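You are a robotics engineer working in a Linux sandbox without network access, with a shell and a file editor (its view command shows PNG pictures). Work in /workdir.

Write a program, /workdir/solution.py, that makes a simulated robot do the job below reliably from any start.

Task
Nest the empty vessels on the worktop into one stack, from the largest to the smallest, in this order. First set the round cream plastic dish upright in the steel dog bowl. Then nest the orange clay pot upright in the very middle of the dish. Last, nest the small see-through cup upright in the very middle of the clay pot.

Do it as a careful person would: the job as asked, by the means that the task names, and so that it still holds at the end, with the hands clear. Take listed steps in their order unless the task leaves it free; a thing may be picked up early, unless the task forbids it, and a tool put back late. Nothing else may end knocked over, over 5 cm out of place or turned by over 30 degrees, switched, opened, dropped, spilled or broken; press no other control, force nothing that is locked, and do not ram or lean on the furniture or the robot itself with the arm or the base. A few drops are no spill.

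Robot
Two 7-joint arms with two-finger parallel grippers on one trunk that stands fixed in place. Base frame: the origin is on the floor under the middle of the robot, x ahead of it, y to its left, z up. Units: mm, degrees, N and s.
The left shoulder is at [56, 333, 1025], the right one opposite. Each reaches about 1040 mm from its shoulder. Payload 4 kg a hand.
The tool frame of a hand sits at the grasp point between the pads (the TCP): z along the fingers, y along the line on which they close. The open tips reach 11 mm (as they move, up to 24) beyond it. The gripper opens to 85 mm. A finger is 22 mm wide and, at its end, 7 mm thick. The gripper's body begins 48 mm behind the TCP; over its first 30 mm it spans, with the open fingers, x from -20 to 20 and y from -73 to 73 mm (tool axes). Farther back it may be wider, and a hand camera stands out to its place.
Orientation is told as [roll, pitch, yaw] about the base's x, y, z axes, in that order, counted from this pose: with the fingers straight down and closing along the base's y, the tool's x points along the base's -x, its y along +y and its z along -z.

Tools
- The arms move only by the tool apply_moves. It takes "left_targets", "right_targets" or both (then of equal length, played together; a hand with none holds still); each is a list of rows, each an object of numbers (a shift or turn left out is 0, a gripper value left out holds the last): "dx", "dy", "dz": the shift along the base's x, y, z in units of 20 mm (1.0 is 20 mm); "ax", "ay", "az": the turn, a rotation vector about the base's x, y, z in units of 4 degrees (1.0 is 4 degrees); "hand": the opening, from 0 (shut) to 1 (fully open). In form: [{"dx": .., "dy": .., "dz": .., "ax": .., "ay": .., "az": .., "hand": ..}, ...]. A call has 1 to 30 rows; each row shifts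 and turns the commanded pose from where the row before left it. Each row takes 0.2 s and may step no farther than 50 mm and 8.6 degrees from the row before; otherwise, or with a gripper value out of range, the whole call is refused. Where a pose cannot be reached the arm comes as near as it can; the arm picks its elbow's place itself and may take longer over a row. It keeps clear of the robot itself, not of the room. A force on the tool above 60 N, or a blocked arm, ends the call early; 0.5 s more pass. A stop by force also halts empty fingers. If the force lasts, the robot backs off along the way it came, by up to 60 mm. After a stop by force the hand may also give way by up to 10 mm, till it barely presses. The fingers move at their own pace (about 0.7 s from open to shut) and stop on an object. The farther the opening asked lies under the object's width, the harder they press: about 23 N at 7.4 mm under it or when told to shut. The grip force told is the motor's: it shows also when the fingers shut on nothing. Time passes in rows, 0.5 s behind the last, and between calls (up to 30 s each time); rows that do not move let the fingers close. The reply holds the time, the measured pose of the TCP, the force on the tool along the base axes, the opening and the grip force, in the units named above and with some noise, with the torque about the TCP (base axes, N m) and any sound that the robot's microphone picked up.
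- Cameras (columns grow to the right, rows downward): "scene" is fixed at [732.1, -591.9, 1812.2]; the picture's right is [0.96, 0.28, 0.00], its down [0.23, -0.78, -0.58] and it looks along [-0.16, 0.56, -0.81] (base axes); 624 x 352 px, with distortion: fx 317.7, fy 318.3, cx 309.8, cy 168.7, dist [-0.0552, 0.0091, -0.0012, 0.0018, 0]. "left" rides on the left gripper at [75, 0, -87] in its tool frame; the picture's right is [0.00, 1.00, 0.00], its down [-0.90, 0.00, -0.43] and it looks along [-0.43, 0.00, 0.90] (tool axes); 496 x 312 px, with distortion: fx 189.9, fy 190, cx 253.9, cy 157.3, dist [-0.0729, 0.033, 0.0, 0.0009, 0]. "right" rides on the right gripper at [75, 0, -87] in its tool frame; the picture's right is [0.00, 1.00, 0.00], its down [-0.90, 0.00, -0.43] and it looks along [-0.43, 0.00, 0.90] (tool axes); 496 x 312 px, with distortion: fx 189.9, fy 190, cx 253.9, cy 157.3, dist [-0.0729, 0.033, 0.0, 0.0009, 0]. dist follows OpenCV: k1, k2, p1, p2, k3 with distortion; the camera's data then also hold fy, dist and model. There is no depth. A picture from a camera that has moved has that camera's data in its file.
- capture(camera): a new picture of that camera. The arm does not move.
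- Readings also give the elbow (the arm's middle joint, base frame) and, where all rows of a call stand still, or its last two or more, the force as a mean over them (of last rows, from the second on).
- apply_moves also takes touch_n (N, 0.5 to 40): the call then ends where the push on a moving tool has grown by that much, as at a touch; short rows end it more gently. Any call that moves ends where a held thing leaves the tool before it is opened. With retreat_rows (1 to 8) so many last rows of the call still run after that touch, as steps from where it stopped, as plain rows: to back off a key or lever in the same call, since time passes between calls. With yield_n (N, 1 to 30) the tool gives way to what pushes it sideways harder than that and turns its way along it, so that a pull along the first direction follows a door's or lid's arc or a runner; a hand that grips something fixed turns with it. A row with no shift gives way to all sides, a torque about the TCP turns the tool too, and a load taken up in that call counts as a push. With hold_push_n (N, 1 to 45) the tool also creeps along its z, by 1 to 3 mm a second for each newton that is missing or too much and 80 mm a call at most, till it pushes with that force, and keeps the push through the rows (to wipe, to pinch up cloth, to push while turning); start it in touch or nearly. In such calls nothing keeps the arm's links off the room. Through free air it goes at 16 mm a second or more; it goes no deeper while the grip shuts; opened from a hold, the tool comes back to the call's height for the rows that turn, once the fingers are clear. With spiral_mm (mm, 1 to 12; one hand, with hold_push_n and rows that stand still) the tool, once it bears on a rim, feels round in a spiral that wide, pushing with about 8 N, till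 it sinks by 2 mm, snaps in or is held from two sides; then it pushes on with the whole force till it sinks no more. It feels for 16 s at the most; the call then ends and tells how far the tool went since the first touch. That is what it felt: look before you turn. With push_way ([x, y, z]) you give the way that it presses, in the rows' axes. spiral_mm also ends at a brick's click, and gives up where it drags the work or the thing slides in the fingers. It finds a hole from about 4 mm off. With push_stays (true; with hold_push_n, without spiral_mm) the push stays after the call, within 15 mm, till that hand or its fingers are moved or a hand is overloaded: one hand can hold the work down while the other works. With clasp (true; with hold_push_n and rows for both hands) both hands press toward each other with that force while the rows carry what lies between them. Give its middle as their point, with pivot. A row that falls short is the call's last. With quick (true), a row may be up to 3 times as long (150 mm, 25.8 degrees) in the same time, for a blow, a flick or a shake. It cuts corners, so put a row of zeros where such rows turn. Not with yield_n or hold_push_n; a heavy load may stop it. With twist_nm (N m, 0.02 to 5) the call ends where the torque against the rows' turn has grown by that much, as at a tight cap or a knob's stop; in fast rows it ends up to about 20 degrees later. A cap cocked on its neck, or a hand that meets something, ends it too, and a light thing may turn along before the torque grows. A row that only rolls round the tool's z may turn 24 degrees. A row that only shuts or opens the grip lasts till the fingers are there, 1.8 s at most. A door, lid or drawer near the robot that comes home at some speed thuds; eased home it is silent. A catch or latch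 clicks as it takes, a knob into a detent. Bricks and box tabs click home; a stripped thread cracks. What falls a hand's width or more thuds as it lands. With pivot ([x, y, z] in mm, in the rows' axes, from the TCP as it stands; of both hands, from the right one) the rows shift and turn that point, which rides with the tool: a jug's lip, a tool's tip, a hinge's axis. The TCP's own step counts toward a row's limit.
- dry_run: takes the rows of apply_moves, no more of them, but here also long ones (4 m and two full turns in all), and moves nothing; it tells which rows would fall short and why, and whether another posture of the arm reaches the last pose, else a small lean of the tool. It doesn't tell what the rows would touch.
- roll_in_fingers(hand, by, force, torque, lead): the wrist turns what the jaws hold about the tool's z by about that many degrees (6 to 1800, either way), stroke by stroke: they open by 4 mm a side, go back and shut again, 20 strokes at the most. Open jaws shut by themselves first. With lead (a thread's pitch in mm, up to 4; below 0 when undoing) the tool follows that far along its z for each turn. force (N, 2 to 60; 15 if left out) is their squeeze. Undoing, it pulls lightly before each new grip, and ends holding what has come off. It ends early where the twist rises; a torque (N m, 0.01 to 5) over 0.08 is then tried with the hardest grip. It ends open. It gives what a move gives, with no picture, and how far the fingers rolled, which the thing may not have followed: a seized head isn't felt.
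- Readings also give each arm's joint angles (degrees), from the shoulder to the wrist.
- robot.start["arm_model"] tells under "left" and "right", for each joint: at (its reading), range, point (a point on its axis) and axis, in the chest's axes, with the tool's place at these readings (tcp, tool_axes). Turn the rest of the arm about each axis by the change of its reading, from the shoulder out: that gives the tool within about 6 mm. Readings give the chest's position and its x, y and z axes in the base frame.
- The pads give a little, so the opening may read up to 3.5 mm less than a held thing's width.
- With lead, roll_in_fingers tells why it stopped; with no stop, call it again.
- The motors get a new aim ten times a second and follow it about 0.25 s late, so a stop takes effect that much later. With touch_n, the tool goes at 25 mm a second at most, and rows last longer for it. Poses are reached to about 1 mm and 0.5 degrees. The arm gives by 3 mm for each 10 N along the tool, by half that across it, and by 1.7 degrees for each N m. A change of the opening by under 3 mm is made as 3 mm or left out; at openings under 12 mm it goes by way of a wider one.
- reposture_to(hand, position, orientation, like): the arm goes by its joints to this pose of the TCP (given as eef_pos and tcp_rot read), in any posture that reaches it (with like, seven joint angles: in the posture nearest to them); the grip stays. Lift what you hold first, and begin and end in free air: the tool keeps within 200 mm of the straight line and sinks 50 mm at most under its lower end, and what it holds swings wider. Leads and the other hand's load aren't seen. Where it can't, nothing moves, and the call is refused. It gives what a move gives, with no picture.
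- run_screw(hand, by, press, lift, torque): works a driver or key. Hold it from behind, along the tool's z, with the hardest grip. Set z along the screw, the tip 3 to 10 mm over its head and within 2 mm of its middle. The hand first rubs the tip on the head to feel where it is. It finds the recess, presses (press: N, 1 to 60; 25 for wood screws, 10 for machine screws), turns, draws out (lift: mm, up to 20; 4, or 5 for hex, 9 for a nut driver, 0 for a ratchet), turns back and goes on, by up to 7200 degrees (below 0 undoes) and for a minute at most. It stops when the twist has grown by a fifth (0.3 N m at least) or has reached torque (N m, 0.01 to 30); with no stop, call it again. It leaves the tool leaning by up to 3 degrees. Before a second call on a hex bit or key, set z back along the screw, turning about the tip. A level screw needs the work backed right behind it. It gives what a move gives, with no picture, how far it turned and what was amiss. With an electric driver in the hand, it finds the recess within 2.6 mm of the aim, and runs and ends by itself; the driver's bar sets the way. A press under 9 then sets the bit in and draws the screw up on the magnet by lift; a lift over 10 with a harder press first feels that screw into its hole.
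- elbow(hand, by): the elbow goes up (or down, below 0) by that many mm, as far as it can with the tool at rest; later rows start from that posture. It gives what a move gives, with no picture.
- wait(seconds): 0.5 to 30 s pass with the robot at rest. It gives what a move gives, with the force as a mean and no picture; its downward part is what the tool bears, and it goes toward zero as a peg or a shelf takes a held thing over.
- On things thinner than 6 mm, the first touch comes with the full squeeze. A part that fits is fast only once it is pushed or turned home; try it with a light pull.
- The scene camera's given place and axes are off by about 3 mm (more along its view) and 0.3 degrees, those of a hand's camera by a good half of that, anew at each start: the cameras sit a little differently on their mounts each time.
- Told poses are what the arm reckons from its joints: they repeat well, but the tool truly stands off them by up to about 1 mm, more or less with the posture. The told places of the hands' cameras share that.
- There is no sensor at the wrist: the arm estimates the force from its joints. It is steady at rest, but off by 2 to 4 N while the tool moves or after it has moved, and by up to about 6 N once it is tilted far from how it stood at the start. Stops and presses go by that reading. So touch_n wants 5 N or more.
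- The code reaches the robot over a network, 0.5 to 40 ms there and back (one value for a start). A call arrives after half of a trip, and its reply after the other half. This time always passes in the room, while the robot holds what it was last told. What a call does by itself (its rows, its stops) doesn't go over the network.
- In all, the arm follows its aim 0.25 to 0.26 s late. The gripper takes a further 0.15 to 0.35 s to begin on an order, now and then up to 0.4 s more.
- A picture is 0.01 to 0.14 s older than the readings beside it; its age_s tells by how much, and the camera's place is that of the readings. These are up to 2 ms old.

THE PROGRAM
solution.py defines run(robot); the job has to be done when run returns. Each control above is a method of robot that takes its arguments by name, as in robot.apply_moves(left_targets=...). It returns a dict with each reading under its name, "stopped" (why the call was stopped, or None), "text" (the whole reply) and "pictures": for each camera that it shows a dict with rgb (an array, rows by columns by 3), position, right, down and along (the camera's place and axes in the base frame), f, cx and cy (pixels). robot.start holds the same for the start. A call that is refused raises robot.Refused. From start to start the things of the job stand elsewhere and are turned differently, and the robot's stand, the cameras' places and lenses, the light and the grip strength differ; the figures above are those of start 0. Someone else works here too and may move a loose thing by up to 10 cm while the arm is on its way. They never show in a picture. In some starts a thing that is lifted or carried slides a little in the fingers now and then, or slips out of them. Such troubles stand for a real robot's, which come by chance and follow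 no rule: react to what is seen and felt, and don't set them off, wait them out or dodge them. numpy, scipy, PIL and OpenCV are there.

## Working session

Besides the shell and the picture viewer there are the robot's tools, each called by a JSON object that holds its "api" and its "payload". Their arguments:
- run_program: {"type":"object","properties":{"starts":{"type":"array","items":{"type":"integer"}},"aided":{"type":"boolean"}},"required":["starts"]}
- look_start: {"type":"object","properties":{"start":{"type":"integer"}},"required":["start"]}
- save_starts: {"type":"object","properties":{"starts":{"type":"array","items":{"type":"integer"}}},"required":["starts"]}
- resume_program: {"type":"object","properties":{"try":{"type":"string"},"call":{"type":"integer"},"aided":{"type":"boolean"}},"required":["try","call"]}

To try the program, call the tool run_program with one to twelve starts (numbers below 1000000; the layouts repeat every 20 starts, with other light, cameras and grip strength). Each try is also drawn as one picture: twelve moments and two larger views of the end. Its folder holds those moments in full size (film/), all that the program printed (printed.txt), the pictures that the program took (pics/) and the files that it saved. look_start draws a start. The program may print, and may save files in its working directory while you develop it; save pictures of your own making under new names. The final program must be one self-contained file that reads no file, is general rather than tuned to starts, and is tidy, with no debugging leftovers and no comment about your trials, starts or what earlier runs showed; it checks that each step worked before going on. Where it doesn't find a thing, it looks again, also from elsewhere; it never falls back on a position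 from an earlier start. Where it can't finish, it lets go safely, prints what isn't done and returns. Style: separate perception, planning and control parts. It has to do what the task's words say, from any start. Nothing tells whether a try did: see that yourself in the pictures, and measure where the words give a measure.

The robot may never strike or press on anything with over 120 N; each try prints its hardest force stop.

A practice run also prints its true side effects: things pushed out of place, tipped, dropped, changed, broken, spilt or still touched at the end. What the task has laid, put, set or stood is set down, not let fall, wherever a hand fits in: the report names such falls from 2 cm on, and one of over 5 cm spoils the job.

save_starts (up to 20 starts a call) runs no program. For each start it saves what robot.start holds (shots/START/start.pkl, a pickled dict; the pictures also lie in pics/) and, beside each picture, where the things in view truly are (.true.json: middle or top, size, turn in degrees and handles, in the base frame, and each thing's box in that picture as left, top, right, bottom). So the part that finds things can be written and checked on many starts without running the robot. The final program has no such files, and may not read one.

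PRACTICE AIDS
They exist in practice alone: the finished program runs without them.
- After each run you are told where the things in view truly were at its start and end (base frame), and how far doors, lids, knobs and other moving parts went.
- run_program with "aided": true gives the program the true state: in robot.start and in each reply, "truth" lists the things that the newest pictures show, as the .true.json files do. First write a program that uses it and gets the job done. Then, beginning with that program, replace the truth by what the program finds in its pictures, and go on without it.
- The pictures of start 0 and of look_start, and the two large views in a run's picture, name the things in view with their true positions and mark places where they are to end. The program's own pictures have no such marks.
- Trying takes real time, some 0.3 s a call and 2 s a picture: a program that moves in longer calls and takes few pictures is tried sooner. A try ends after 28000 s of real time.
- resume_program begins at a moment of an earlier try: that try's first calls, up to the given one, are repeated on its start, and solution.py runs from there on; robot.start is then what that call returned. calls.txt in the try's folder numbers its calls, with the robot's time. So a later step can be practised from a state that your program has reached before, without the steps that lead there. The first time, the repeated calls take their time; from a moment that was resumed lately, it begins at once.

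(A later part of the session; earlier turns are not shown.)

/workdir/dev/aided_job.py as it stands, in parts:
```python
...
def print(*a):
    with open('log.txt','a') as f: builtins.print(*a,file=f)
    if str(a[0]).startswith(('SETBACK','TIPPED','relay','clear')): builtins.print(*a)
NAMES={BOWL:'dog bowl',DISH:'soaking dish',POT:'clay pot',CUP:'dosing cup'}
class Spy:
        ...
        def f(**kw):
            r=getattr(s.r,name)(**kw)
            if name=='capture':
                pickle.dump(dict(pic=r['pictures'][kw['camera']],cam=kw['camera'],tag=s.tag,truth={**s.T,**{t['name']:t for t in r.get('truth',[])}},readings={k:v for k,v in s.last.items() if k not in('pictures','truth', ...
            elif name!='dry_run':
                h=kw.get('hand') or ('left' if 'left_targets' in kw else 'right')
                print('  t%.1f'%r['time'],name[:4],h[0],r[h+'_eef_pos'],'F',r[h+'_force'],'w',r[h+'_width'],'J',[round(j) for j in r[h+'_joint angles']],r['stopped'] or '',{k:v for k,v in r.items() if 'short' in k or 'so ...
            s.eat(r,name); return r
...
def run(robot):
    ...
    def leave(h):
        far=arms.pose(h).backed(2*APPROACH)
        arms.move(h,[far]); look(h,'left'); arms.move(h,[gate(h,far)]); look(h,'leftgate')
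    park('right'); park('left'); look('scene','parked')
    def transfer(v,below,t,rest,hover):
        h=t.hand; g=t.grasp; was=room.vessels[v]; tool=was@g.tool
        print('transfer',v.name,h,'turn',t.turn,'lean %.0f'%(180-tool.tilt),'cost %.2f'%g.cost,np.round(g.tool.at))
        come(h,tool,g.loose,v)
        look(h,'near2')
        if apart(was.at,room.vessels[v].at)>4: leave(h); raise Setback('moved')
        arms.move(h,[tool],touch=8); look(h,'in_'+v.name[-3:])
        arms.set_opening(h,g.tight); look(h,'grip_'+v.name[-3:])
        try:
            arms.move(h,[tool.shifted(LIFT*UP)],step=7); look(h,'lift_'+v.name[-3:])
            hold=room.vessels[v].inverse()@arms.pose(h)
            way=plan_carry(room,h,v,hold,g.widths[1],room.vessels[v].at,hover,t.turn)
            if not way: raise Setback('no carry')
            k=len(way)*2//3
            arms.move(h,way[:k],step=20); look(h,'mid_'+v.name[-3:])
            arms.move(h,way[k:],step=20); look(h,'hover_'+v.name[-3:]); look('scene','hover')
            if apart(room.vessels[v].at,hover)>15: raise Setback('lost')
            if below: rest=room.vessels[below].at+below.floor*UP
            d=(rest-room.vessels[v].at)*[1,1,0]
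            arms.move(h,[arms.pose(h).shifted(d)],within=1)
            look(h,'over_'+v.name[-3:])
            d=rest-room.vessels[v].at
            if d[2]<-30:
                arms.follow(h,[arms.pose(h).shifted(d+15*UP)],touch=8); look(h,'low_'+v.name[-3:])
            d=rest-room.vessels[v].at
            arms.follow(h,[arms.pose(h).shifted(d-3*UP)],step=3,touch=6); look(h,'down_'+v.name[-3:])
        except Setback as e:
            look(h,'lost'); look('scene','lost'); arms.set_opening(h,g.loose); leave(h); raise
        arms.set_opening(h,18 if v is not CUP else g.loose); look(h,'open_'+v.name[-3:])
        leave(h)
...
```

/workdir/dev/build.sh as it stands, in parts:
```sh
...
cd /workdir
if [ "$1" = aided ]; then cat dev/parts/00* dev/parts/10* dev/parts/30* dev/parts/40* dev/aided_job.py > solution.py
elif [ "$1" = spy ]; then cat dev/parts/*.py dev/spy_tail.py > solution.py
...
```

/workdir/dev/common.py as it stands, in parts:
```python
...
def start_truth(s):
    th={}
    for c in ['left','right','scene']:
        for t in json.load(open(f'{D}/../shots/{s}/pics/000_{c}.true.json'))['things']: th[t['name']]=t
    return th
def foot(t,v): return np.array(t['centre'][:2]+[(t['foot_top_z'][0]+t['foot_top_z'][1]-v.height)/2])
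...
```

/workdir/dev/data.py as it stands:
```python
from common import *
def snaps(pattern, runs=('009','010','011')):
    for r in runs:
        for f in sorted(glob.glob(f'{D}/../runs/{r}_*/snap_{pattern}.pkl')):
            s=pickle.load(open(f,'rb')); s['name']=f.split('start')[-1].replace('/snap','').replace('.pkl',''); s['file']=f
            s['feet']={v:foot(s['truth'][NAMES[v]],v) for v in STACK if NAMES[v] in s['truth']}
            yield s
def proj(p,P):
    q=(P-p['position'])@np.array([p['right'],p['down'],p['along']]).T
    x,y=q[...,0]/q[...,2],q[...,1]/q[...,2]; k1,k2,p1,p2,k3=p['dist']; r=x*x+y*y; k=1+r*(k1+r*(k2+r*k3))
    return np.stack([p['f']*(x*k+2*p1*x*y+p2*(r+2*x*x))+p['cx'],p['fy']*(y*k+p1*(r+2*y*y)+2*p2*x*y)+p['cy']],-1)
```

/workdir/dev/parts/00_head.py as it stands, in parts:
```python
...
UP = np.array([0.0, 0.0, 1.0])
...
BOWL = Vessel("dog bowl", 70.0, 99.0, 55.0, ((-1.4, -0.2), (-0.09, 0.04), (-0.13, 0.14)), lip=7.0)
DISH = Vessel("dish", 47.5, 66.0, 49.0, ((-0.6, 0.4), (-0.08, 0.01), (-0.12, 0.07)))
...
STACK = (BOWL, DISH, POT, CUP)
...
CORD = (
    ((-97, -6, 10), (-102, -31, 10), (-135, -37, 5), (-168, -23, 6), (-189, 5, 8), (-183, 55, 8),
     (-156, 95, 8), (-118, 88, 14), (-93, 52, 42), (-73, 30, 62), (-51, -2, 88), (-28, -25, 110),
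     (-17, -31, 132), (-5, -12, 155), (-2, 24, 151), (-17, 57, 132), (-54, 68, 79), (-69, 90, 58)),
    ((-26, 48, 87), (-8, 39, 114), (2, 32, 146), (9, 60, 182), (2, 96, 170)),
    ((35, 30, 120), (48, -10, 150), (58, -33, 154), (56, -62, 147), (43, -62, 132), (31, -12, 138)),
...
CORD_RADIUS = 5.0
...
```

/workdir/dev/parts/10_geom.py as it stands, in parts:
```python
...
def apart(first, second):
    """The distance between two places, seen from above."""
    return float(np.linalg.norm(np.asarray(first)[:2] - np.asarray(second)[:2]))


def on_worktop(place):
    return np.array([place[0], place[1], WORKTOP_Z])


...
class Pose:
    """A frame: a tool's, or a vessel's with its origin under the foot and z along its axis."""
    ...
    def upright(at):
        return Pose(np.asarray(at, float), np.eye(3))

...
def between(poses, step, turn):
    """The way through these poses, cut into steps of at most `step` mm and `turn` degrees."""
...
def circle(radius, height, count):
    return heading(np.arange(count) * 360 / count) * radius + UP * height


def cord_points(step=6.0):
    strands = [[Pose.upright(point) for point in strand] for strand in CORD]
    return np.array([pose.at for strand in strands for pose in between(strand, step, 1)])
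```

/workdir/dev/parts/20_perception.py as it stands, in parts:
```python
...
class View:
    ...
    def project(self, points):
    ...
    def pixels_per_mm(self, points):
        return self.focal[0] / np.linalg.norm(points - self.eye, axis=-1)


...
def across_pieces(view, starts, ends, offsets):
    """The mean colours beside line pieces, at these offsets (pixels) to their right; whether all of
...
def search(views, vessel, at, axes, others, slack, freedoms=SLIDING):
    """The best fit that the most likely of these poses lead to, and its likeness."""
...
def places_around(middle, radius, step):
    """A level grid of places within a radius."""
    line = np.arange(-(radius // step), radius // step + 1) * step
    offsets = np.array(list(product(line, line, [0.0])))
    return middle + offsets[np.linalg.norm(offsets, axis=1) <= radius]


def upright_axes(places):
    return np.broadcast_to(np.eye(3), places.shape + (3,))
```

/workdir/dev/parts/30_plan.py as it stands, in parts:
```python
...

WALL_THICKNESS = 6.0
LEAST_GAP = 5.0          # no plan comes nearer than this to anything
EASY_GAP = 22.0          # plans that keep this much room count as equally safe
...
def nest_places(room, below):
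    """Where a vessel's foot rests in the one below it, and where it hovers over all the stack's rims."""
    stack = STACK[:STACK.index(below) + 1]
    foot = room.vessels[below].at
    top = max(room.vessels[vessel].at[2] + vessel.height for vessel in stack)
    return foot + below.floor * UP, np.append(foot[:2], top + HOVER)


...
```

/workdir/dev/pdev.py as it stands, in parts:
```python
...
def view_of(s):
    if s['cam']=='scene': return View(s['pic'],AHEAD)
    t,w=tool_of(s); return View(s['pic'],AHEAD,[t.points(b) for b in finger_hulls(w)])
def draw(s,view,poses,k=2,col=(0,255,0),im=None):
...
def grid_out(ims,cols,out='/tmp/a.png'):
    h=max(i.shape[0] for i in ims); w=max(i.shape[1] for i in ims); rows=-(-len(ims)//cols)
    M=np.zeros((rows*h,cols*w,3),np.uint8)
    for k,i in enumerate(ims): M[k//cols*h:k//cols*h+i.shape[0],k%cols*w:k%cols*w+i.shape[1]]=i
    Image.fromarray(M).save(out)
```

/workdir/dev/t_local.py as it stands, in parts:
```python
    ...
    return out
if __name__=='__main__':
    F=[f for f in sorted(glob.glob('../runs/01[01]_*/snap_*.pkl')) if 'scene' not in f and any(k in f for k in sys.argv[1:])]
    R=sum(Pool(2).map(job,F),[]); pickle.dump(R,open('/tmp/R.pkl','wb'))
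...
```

View /tmp/a.png

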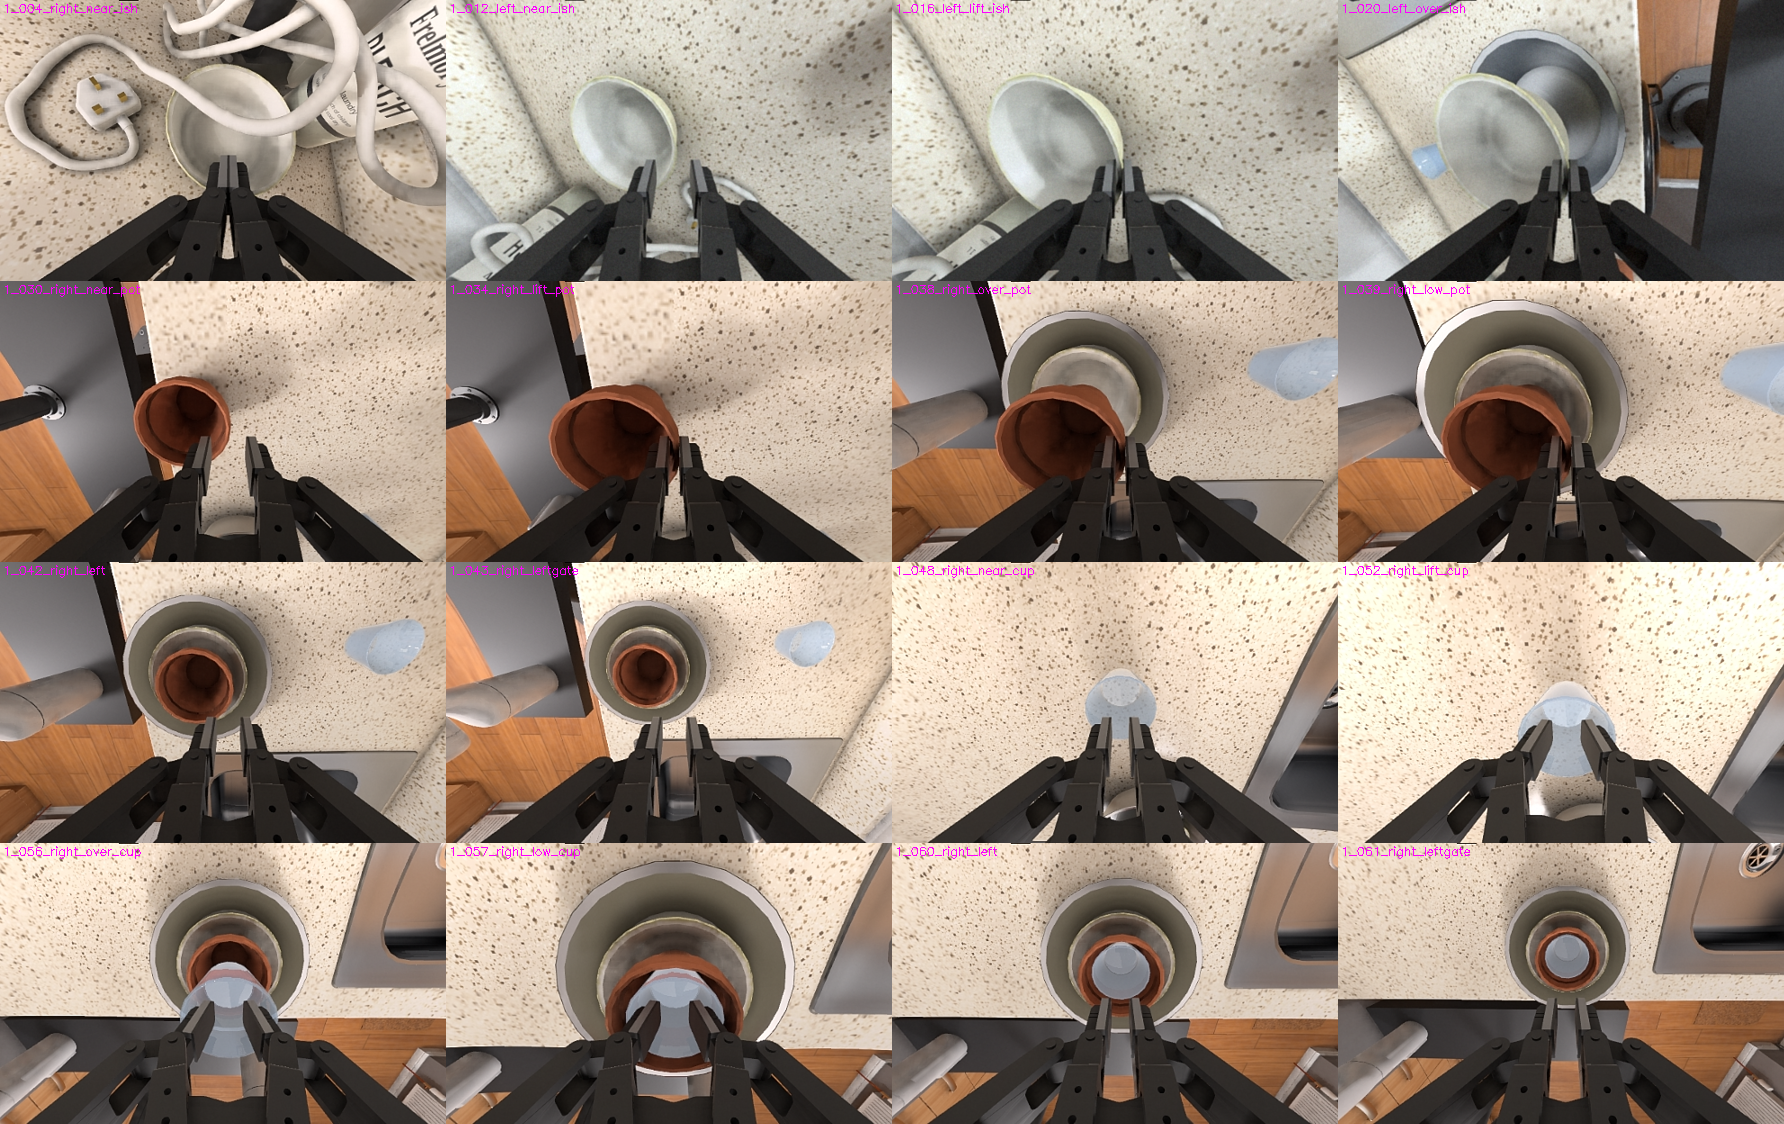

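```bash
cd /workdir/dev && sed -i 's/^WALL_THICKNESS = 6.0\n//' parts/30_plan.py && python3 - <<'E'
import re
p='parts/30_plan.py'; s=open(p).read()
s=s.replace("WALL_THICKNESS = 6.0\n","").replace("below.floor * UP","FLOOR_THICKNESS * UP"); open(p,'w').write(s)
p='aided_job.py'; s=open(p).read(); s=s.replace("below.floor*UP","FLOOR_THICKNESS*UP"); open(p,'w').write(s)
E
cat > t_rel.py <<'E'
from pdev import *
import sys
from multiprocessing import Pool
def load(f):
    s=pickle.load(open(f,'rb')); s['name']=f.split('start')[-1].replace('/snap','').replace('.pkl',''); s['feet']={v:foot(s['truth'][NAMES[v]],v) for v in STACK if NAMES[v] in s['truth']}
    return s
def job(f):
    s=load(f); view=view_of(s); out={}
    for v,z in zip(STACK,(910,914,918,922)):
        if v not in s['feet'] or apart(s['feet'][v],s['feet'][BOWL])>20 or abs(s['feet'][v][2]-z)>1.5: continue
        oth={u:Pose.upright(f) for u,f in s['feet'].items() if u is not v}; p=Pose.upright(np.append(s['feet'][v][:2],z))
        g=places_around(p.at+[2,1,0],20,4); q,sc=search([view],v,g,upright_axes(g),oth,2.5)
        out[v.name]=((q.at-p.at)[:2],sc)
    return s['name'],out
if __name__=='__main__':
    F=[f for f in sorted(glob.glob('../runs/01[01]_*/snap_*.pkl')) if f.endswith(('_left.pkl','_leftgate.pkl'))]
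    R=Pool(2).map(job,F)
    print(load(F[0])['truth']['clay pot'])
    for a,b in zip(STACK[1:],STACK):
        for tag in ('left','leftgate'):
            d=np.array([np.append(o[a.name][0]-o[b.name][0],o[a.name][0]) for n,o in R if a.name in o and b.name in o and n.endswith(tag)])
            e=np.hypot(d[:,0],d[:,1]); print(a.name,b.name,tag,len(d),'rel %.1f %.1f %.1f'%(np.median(e),np.percentile(e,90),e.max()),'abs %.1f %.1f'%(np.median(np.hypot(d[:,2],d[:,3])),np.hypot(d[:,2],d[:,3]).max()))
    for n,o in R:
        if len(o)==4 and n.endswith('left'): print(n,*['%s %5.1f %5.1f (%.2f) |'%(k[-4:],*v[0],v[1]) for k,v in o.items()])
E
python3 t_rel.py
```

```text
{'name': 'clay pot', 'centre': [353.0, 55.0, 950.0], 'size': [90.0, 90.0, 81.0], 'yaw': 37.0, 'tilt': 0, 'foot_top_z': [910.0, 991.0]}
dish dog bowl left 61 rel 1.0 2.4 17.0 abs 2.3 18.0
dish dog bowl leftgate 61 rel 1.1 2.5 32.8 abs 2.8 27.3
clay pot dish left 36 rel 0.9 2.6 4.0 abs 2.9 18.0
clay pot dish leftgate 36 rel 1.4 3.0 6.2 abs 3.2 6.1
cup clay pot left 17 rel 0.7 1.5 1.8 abs 2.5 5.3
cup clay pot leftgate 17 rel 1.2 1.9 2.0 abs 2.1 4.9
1_060_right_left bowl   4.5   0.2 (0.85) | dish   3.8   0.2 (0.76) |  pot   4.8   0.5 (0.66) | cup   5.3   0.5 (0.64) |
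2_067_right_left bowl  -1.6  -1.2 (0.56) | dish  -0.8  -0.6 (0.71) |  pot  -0.2  -1.0 (0.70) | cup   0.2   0.1 (0.74) |
3_060_left_left bowl   0.4   2.4 (0.83) | dish   0.4   2.0 (0.73) |  pot   1.5   2.7 (0.74) | cup   0.8   1.7 (0.78) |
4_060_right_left bowl   1.4  -0.2 (0.59) | dish   1.8   0.2 (0.61) |  pot   2.0   0.5 (0.65) | cup   3.0   1.5 (0.64) |
5_060_right_left bowl  -0.9   2.9 (0.79) | dish  -1.3   3.2 (0.70) |  pot  -1.1   2.9 (0.71) | cup  -0.9   2.9 (0.69) |
6_060_right_left bowl  -0.9   0.2 (0.59) | dish  -0.2   0.7 (0.74) |  pot  -0.5   0.2 (0.68) | cup   1.0  -0.2 (0.71) |
7_083_right_left bowl  -1.3   0.6 (0.50) | dish  -0.2   1.5 (0.67) |  pot  -0.2   1.2 (0.68) | cup   1.0   1.6 (0.76) |
8_083_left_left bowl   1.8   1.3 (0.49) | dish   3.4   0.9 (0.66) |  pot   3.7   0.4 (0.69) | cup   3.7   0.3 (0.85) |
29_065_right_left bowl  -2.2  -1.2 (0.59) | dish  -2.0  -1.0 (0.79) |  pot  -0.8  -1.1 (0.73) | cup  -1.8  -0.5 (0.83) |
30_067_right_left bowl  -1.2  -0.9 (0.43) | dish  -1.6   1.4 (0.61) |  pot  -1.7   1.9 (0.63) | cup  -1.3   1.7 (0.85) |
31_060_left_left bowl   0.3   0.2 (0.74) | dish   1.0   0.2 (0.57) |  pot   1.6   1.0 (0.66) | cup   1.3  -0.8 (0.59) |
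32_060_right_left bowl  -0.7   1.2 (0.75) | dish  -0.3   1.0 (0.57) |  pot  -0.1   1.4 (0.61) | cup  -1.4   1.3 (0.62) |
33_067_right_left bowl   2.4  -0.5 (0.80) | dish   2.3  -1.0 (0.69) |  pot   2.4  -0.8 (0.69) | cup   2.2  -1.1 (0.65) |
34_060_left_left bowl  -0.8  -3.5 (0.66) | dish   0.0  -3.8 (0.80) |  pot   0.1  -4.1 (0.74) | cup  -0.1  -4.2 (0.85) |
36_060_right_left bowl  -2.2  -1.2 (0.81) | dish  -2.6  -0.5 (0.80) |  pot  -2.3  -1.7 (0.70) | cup  -2.3  -1.1 (0.86) |
38_060_right_left bowl   0.7   1.7 (0.75) | dish   0.8   1.9 (0.64) |  pot   2.2   1.8 (0.68) | cup   1.6   2.2 (0.64) |
39_067_right_left bowl   3.2   3.0 (0.78) | dish   3.0   2.8 (0.71) |  pot   3.0   2.5 (0.71) | cup   2.8   2.7 (0.71) |
```

```bash
cd /workdir/dev && cat > t_out.py <<'E'
from t_rel import *
F=[f for f in sorted(glob.glob('../runs/01[01]_*/snap_*.pkl')) if f.endswith(('_left.pkl','_leftgate.pkl'))]
R=Pool(2).map(job,F); ims=[]
for f,(n,o) in zip(F,R):
    if len(o)>1:
        e=np.array([v[0] for v in o.values()])
        if np.abs(e-e[0]).max()>3.5 or np.abs(np.diff(e,axis=0)).max()>2.8:
            print(n,*['%s %5.1f %5.1f (%.2f) |'%(k[-4:],*v[0],v[1]) for k,v in o.items()])
            s=load(f); view=view_of(s)
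            ims.append(draw(s,view,{v:Pose.upright(s['feet'][v]+np.append(o[v.name][0],0)) for v in STACK if v.name in o},k=1))
grid_out(ims[:12],4)
E
python3 t_out.py
```

```text
2_032_right_left bowl   6.6  21.0 (0.12) | dish   0.9   5.0 (0.00) |
2_033_right_leftgate bowl   0.5  21.5 (0.18) | dish -27.0   3.7 (0.24) |
3_043_left_leftgate bowl  -1.6   3.8 (0.75) | dish  -1.5   2.2 (0.63) |  pot   3.7  -1.2 (0.50) |
6_024_left_left bowl  -8.8   2.9 (0.48) | dish  -1.9   3.5 (0.65) |
6_025_left_leftgate bowl -10.0   7.2 (0.58) | dish  -1.7   5.5 (0.70) |
7_048_right_left bowl  -0.5   2.5 (0.34) | dish  -4.4  12.5 (0.21) |
8_031_left_left bowl  -6.8  -2.3 (0.50) | dish   0.0  -1.3 (0.66) |
8_032_left_leftgate bowl  -7.8   0.2 (0.49) | dish  -0.1  -0.7 (0.74) |
30_049_right_left bowl  -1.7  -4.1 (0.41) | dish   1.5   1.2 (0.66) |  pot   0.9  -1.5 (0.64) |
31_043_left_leftgate bowl   0.8   0.4 (0.78) | dish  -0.2   0.0 (0.63) |  pot  -1.9   3.3 (0.58) |
33_033_right_leftgate bowl   0.2   2.5 (0.43) | dish  -0.5 -15.4 (0.16) |
33_049_right_left bowl   2.0   1.8 (0.74) | dish   1.7   1.0 (0.64) |  pot   2.0   3.8 (0.62) |
33_050_right_leftgate bowl   1.4   1.7 (0.79) | dish   1.2   0.8 (0.58) |  pot   1.3   4.0 (0.57) |
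35_025_left_leftgate bowl  -6.7  10.5 (0.54) | dish  -1.7   2.5 (0.66) |
36_043_right_leftgate bowl  -2.8  -1.2 (0.84) | dish  -2.3  -0.7 (0.80) |  pot  -5.5  -0.3 (0.56) |
39_050_right_left bowl   4.2   5.0 (0.58) | dish   4.5   3.2 (0.65) |  pot   3.5  -0.7 (0.71) |
39_051_right_leftgate bowl   2.6   5.0 (0.73) | dish   3.5   3.3 (0.58) |  pot   3.2   1.3 (0.57) |
```

View /tmp/a.png

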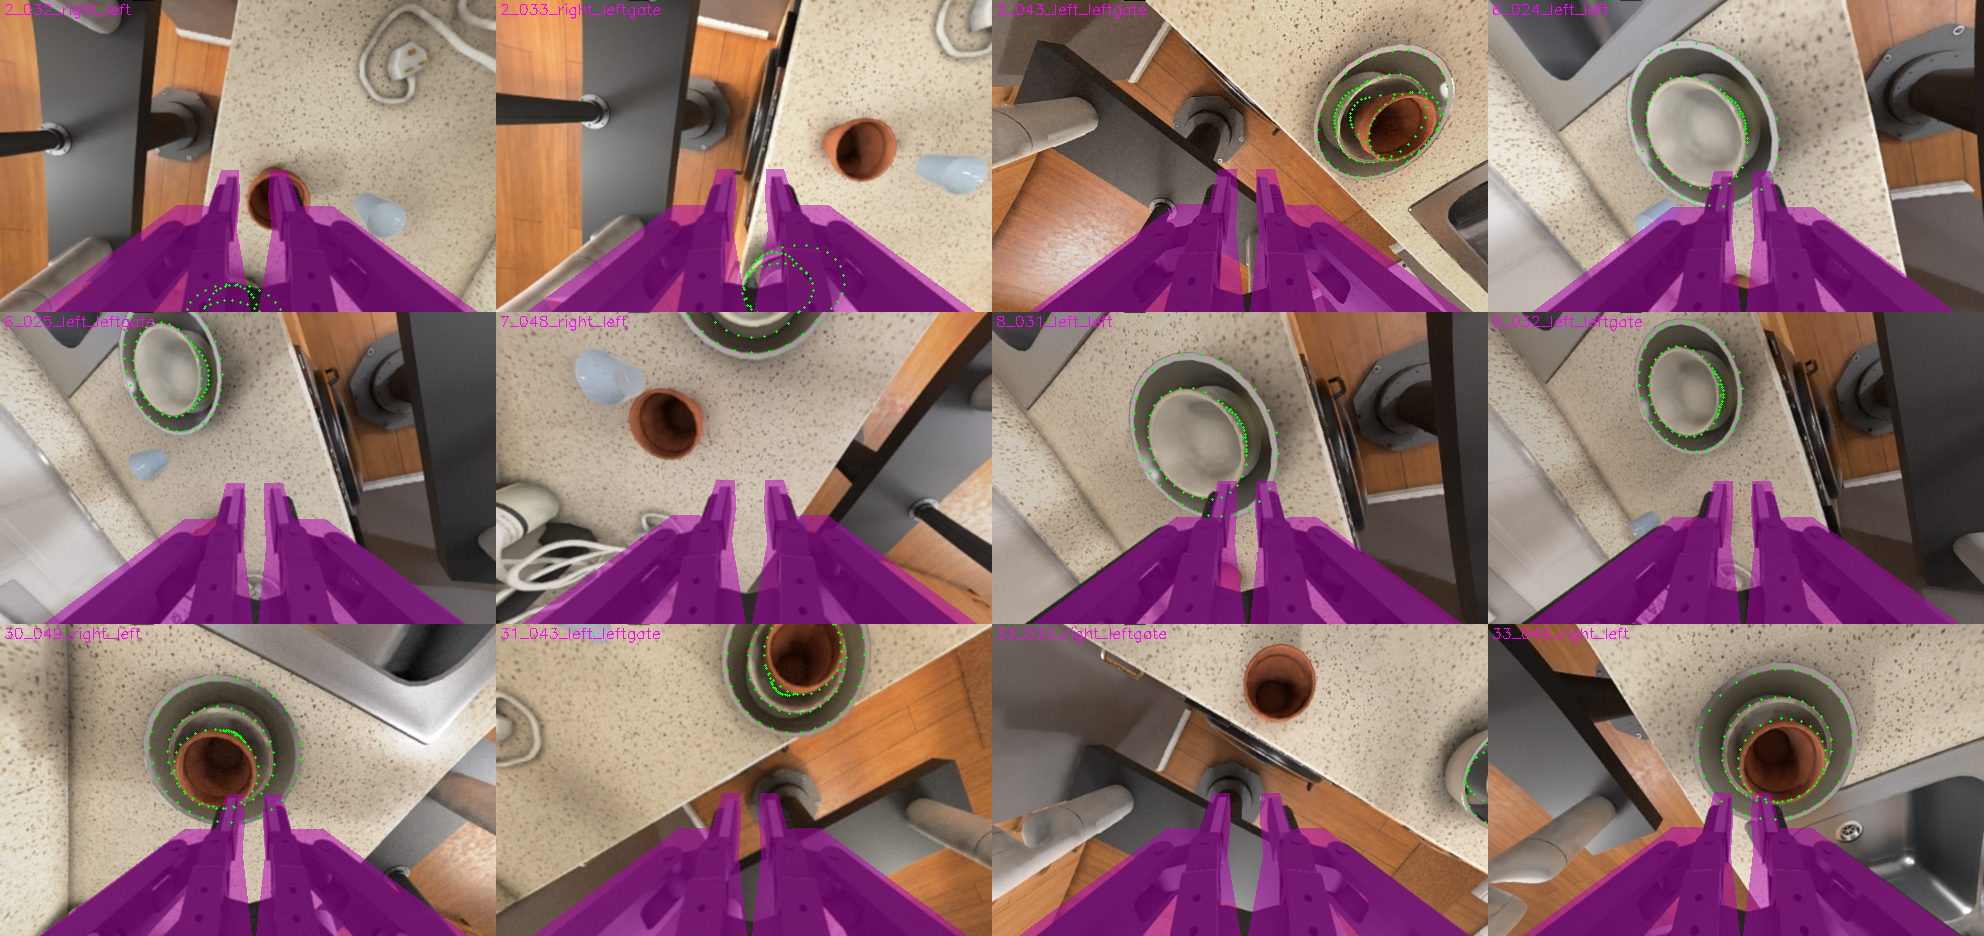

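```bash
cd /workdir/dev && cat > t_cord0.py <<'E'
from pdev import *
ims=[]
for s in list(snaps('000*'))[:8]:
    view=view_of(s); c=on_worktop(s['feet'][DISH]); uv=view.project(c+60*UP).round().astype(int)
    k=4; im=cv2.resize(s['pic']['rgb'],None,fx=k,fy=k,interpolation=cv2.INTER_CUBIC)
    for p in (view.project(c+cord_points(15))+.5)*k-.5: cv2.circle(im,p.round().astype(int).tolist(),1,(255,0,0),-1)
    im=np.pad(im,((400,400),(400,400),(0,0)))
    ims.append(im[400+k*uv[1]-200:400+k*uv[1]+200,400+k*uv[0]-280:400+k*uv[0]+200])
grid_out(ims,4)
for st in range(20):
    th=start_truth(st); d=np.array(th['soaking dish']['centre'])
    print(st,d,{k[:9]:(np.array(t['centre'])-d).astype(int).tolist()[:2] for k,t in th.items() if k not in NAMES.values()})
E
python3 t_cord0.py
```

```text
0 [795. 275. 934.] {'iron plug': [-121, 26], 'washer pr': [-390, -381], 'soap draw': [-313, -18], 'washer te': [-392, -149], 'washer st': [-391, -471], 'washer sp': [-392, -184], 'iron cord': [-38, 51], 'washer de': [-392, -275], 'washer ex': [-392, -227]}
1 [695. 225. 934.] {'iron plug': [-121, 26], 'iron cord': [-38, 51], 'soap draw': [-313, -18], 'washer te': [-392, -149], 'washer pr': [-390, -381], 'washer sp': [-392, -184], 'washer ex': [-392, -227], 'washer st': [-391, -471], 'washer de': [-392, -275]}
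2 [795. 275. 934.] {'washer pr': [-390, -381], 'washer de': [-392, -275], 'washer st': [-391, -471], 'washer ex': [-392, -227], 'washer sp': [-392, -184], 'washer te': [-392, -149]}
3 [795. 275. 934.] {'washer pr': [-390, -381], 'washer st': [-391, -471], 'washer de': [-392, -275], 'washer ex': [-392, -227], 'washer sp': [-392, -184]}
4 [695. 275. 934.] {'washer pr': [-390, -381], 'washer st': [-391, -471], 'iron plug': [-121, 26], 'washer de': [-392, -275], 'washer ex': [-392, -227], 'iron cord': [-38, 51], 'washer te': [-392, -149], 'washer sp': [-392, -184], 'soap draw': [-313, -18]}
5 [795. 225. 934.] {'washer pr': [-390, -381], 'washer st': [-391, -471], 'washer de': [-392, -275], 'washer ex': [-392, -227], 'washer te': [-392, -149], 'washer sp': [-392, -184]}
6 [745. 275. 934.] {'washer pr': [-390, -381], 'washer st': [-391, -471], 'washer de': [-392, -275], 'washer te': [-392, -149], 'iron plug': [-121, 26], 'washer sp': [-392, -184], 'washer ex': [-392, -227], 'soap draw': [-313, -18]}
7 [795. 225. 934.] {'washer pr': [-390, -381], 'washer st': [-391, -471], 'washer de': [-392, -275], 'washer te': [-392, -149], 'washer ex': [-392, -227]}
8 [745. 225. 934.] {'iron plug': [-121, 26], 'iron cord': [-38, 51], 'washer pr': [-390, -381], 'soap draw': [-313, -18], 'washer st': [-391, -471], 'washer de': [-392, -275], 'washer ex': [-392, -227], 'washer te': [-392, -149], 'washer sp': [-392, -184]}
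9 [745. 225. 934.] {'washer pr': [-390, -381], 'iron plug': [-121, 26], 'washer st': [-391, -471], 'washer de': [-392, -275], 'soap draw': [-313, -18], 'washer te': [-392, -149], 'washer ex': [-392, -227], 'washer sp': [-392, -184], 'iron cord': [-38, 51]}
10 [695. 275. 934.] {'washer pr': [-390, -381], 'iron plug': [-121, 26], 'washer st': [-391, -471], 'washer te': [-392, -149], 'washer sp': [-392, -184], 'soap draw': [-313, -18], 'iron cord': [-38, 51], 'washer ex': [-392, -227], 'washer de': [-392, -275]}
11 [845. 325. 934.] {'washer pr': [-390, -381], 'washer st': [-391, -471], 'washer te': [-392, -149], 'washer de': [-392, -275], 'washer sp': [-392, -184], 'soap draw': [-313, -18], 'washer ex': [-392, -227], 'iron plug': [-121, 26]}
12 [695. 225. 934.] {'iron plug': [-121, 26], 'iron cord': [-38, 51], 'washer te': [-392, -149], 'soap draw': [-313, -18], 'washer pr': [-390, -381], 'washer sp': [-392, -184], 'washer ex': [-392, -227], 'washer de': [-392, -275], 'washer st': [-391, -471]}
13 [795. 225. 934.] {'iron plug': [-121, 27], 'washer pr': [-390, -381], 'washer de': [-392, -275], 'washer ex': [-392, -227], 'soap draw': [-313, -18], 'washer sp': [-392, -184], 'iron cord': [-38, 52], 'washer te': [-392, -149], 'washer st': [-391, -471]}
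14 [745. 225. 934.] {'washer pr': [-390, -381], 'washer st': [-391, -471], 'washer de': [-392, -275], 'washer ex': [-392, -227], 'washer sp': [-392, -184], 'iron plug': [-121, 26], 'washer te': [-392, -149]}
15 [695. 225. 934.] {'iron plug': [-121, 27], 'washer pr': [-390, -381], 'washer de': [-392, -275], 'iron cord': [-38, 52], 'washer ex': [-392, -227], 'washer sp': [-392, -184], 'soap draw': [-313, -18], 'washer te': [-392, -149], 'washer st': [-391, -471]}
16 [745. 225. 934.] {'washer pr': [-390, -381], 'washer de': [-392, -275], 'washer ex': [-392, -227], 'washer st': [-391, -471], 'iron plug': [-121, 26], 'washer sp': [-392, -184], 'washer te': [-392, -149], 'soap draw': [-313, -18], 'iron cord': [-38, 51]}
17 [745. 225. 934.] {'iron plug': [-121, 27], 'washer pr': [-390, -381], 'iron cord': [-38, 52], 'washer de': [-392, -275], 'washer ex': [-392, -227], 'soap draw': [-313, -18], 'washer sp': [-392, -184], 'washer te': [-392, -149], 'washer st': [-391, -471]}
18 [695. 275. 934.] {'washer pr': [-390, -381], 'washer st': [-391, -471], 'washer de': [-392, -275], 'washer ex': [-392, -227], 'iron plug': [-121, 26], 'iron cord': [-38, 51]}
19 [695. 275. 934.] {'washer pr': [-390, -381], 'washer st': [-391, -471], 'washer de': [-392, -275], 'washer ex': [-392, -227], 'iron plug': [-121, 26], 'washer sp': [-392, -184], 'iron cord': [-38, 51]}
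```

View /tmp/a.png

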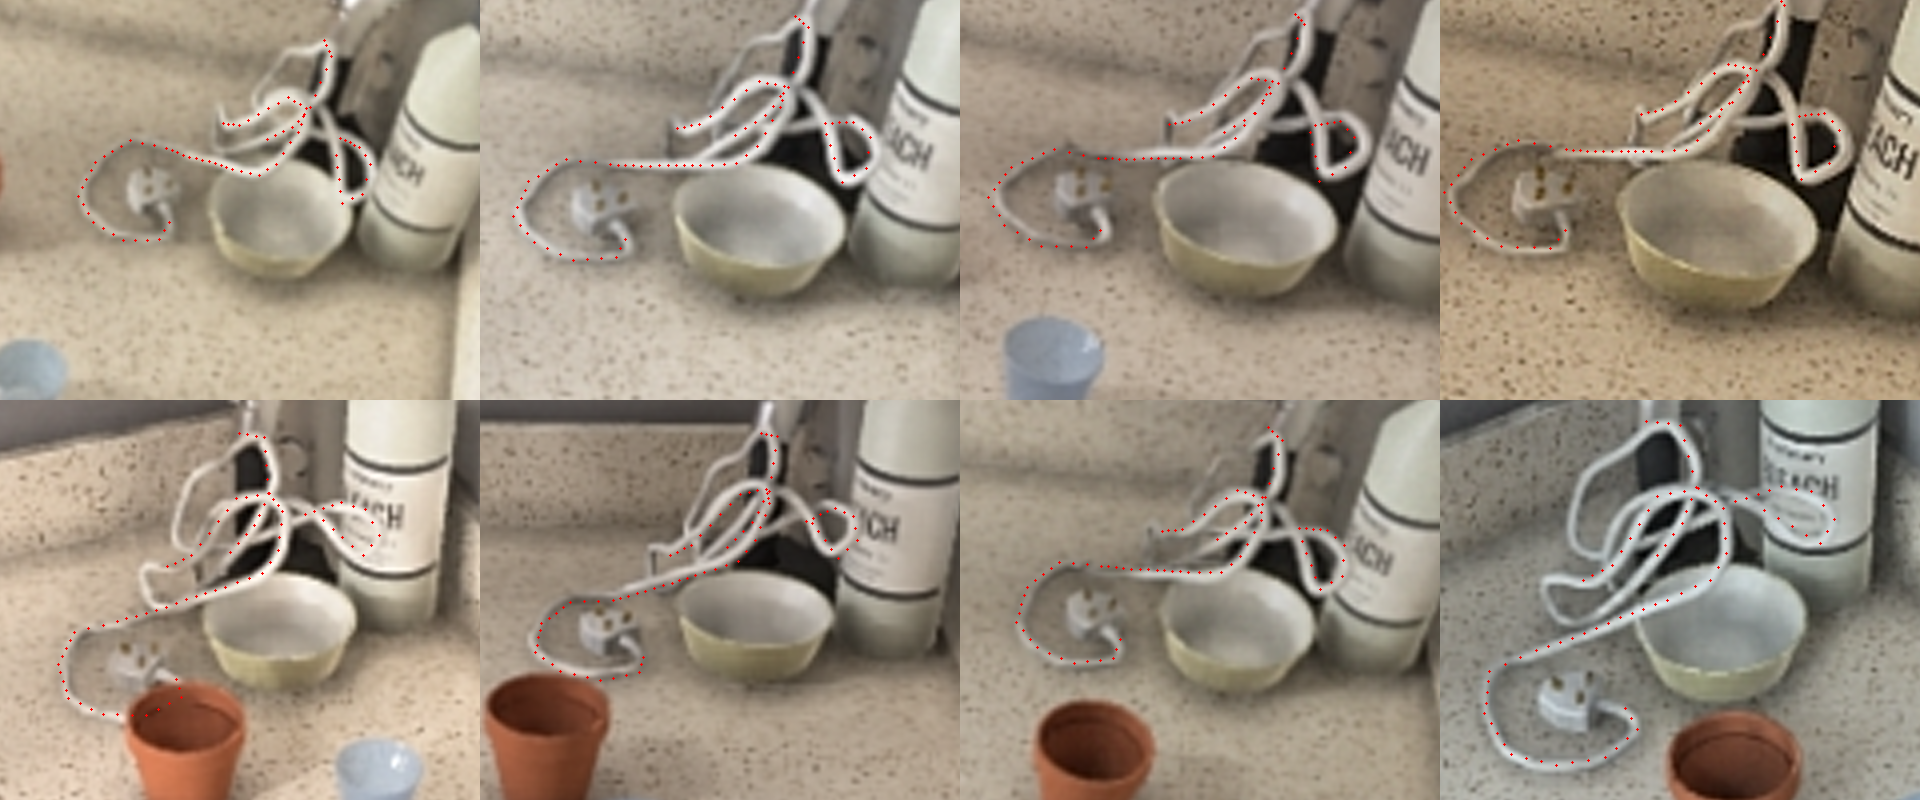

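```bash
cd /workdir/dev && cat > t_cord.py <<'E'
from t_rel import *
def cord_likeness(view, corners, slack):
    pieces = np.array([(a.at, b.at) for strand in CORD for way in [between([Pose.upright(p) for p in strand], 24, 1)] for a, b in zip(way, way[1:])])
    starts, ends = corners[:, None] + pieces[:, 0], corners[:, None] + pieces[:, 1]
    scale = view.pixels_per_mm(starts)
    half = (CORD_RADIUS + slack) * scale + 1
    core = 0.4 * CORD_RADIUS * scale
    colours, seen, lengths = across_pieces(view, starts, ends, np.array([-half, -core, core, half]))
    whiteness = colours @ W
    ridge = whiteness[1:3].mean(axis=0) - whiteness[[0, 3]]
    ridge = np.tanh(ridge / 0.25)
    return ((ridge.min(axis=0) + ridge.mean(axis=0)) / 2 * seen).mean(axis=1)
W=np.array([1,-1,2.])
def find(view,g,slack):
    sc=np.concatenate([cord_likeness(view,g[i:i+1500],slack) for i in range(0,len(g),1500)])
    best=g[sc.argmax()]
    for step in (3,1):
        h=places_around(best,3*step,step); s2=cord_likeness(view,h,step); best=h[s2.argmax()]
    return best,s2.max()
def job(f):
    s=load(f); view=view_of(s); st=int(s['name'].split('_')[0])%20
    c=on_worktop(start_truth(st)['soaking dish']['centre']); t0=time.time()
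    if s['cam']=='scene': g=np.array(list(product(range(550,1000,7),range(50,500,7),[910.])))
    else: g=places_around(c+[2,1,0],45,4)
    p,sc=find(view,g,4); t=time.time()-t0
    p2,sc2=find(view,g[np.linalg.norm(g-p,axis=1)>30],4)
    return '%-22s err %5.1f %5.1f sc %.2f 2nd %.2f @%3.0f  %.1fs'%(s['name'],*(p-c)[:2],sc,sc2,apart(p2,p),t)
if __name__=='__main__':
    F=[f for f in sorted(glob.glob('../runs/0[01][019]_*/snap_*.pkl')) if any(k in f for k in sys.argv[1:])]
    print('\n'.join(Pool(2).map(job,F)))
E
python3 t_cord.py snap_000 002_right_gate 002_left_gate
```

```text
0_000_scene_parked     err   1.0   4.0 sc 0.63 2nd 0.14 @ 27  0.2s
0_002_left_gate_ish    err   3.0  -4.0 sc 0.30 2nd 0.05 @ 37  0.0s
1_000_scene_parked     err   3.0   3.0 sc 0.65 2nd 0.07 @ 47  0.1s
1_002_right_gate_ish   err   3.0   2.0 sc 0.68 2nd 0.11 @ 37  0.0s
2_000_scene_parked     err   5.0  10.0 sc 0.63 2nd 0.06 @205  0.2s
2_002_left_gate_ish    err   1.0  -6.0 sc 0.60 2nd 0.14 @ 36  0.0s
3_000_scene_parked     err   3.0  -1.0 sc 0.72 2nd 0.09 @140  0.2s
3_002_left_gate_ish    err   4.0  -3.0 sc 0.51 2nd 0.15 @ 40  0.0s
4_000_scene_parked     err   0.0  -3.0 sc 0.52 2nd 0.04 @161  0.2s
4_002_right_gate_ish   err   4.0   0.0 sc 0.66 2nd 0.06 @ 34  0.0s
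5_000_scene_parked     err  -2.0  12.0 sc 0.65 2nd 0.09 @ 55  0.2s
5_002_right_gate_ish   err  -5.0  -1.0 sc 0.71 2nd 0.13 @ 44  0.0s
6_000_scene_parked     err   0.0  -4.0 sc 0.62 2nd 0.10 @ 91  0.2s
6_002_right_gate_ish   err   0.0  -3.0 sc 0.64 2nd 0.05 @ 34  0.0s
7_000_scene_parked     err  -2.0  -2.0 sc 0.72 2nd 0.09 @ 36  0.2s
7_002_left_gate_pot    err   6.0   2.0 sc 0.26 2nd 0.07 @ 38  0.0s
8_000_scene_parked     err  -2.0  -3.0 sc 0.72 2nd 0.22 @ 30  0.2s
8_002_right_gate_cup   err  -1.0  -1.0 sc 0.20 2nd 0.02 @ 47  0.0s
29_000_scene_parked    err  -1.0 -10.0 sc 0.77 2nd 0.18 @ 29  0.2s
29_002_right_gate_ish  err   2.0  -5.0 sc 0.70 2nd 0.13 @ 45  0.0s
30_000_scene_parked    err   7.0  -1.0 sc 0.69 2nd 0.17 @ 36  0.2s
30_002_right_gate_ish  err  -2.0  -3.0 sc 0.57 2nd 0.08 @ 45  0.0s
31_000_scene_parked    err  -2.0  13.0 sc 0.74 2nd 0.14 @ 53  0.2s
31_002_left_gate_ish   err   1.0  -3.0 sc 0.70 2nd 0.12 @ 41  0.0s
32_000_scene_parked    err   4.0   5.0 sc 0.72 2nd 0.14 @ 57  0.2s
32_002_right_gate_ish  err   1.0  -1.0 sc 0.71 2nd 0.11 @ 47  0.0s
33_000_scene_parked    err  -1.0  -1.0 sc 0.62 2nd 0.22 @ 28  0.1s
33_002_right_gate_ish  err   4.0   0.0 sc 0.65 2nd 0.10 @ 38  0.0s
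34_000_scene_parked    err  11.0  17.0 sc 0.73 2nd 0.13 @ 27  0.2s
34_002_right_gate_ish  err   0.0  -4.0 sc 0.67 2nd 0.10 @ 35  0.0s
35_000_scene_parked    err  -2.0   8.0 sc 0.75 2nd 0.18 @ 30  0.2s
35_002_left_gate_ish   err   2.0  -2.0 sc 0.50 2nd 0.12 @ 36  0.0s
36_000_scene_parked    err  -4.0   5.0 sc 0.64 2nd 0.09 @124  0.2s
36_002_right_gate_ish  err   1.0  -4.0 sc 0.69 2nd 0.13 @ 45  0.0s
37_000_scene_parked    err   5.0  16.0 sc 0.69 2nd 0.15 @ 31  0.2s
37_002_right_gate_ish  err   0.0   1.0 sc 0.73 2nd 0.09 @ 35  0.0s
38_000_scene_parked    err  -1.0   9.0 sc 0.67 2nd 0.09 @ 45  0.2s
38_002_right_gate_ish  err   0.0  -1.0 sc 0.71 2nd 0.08 @ 45  0.0s
39_000_scene_parked    err  -2.0  13.0 sc 0.58 2nd 0.08 @ 50  0.2s
39_002_left_gate_ish   err  -5.0  -6.0 sc 0.31 2nd 0.11 @ 51  0.0s
```

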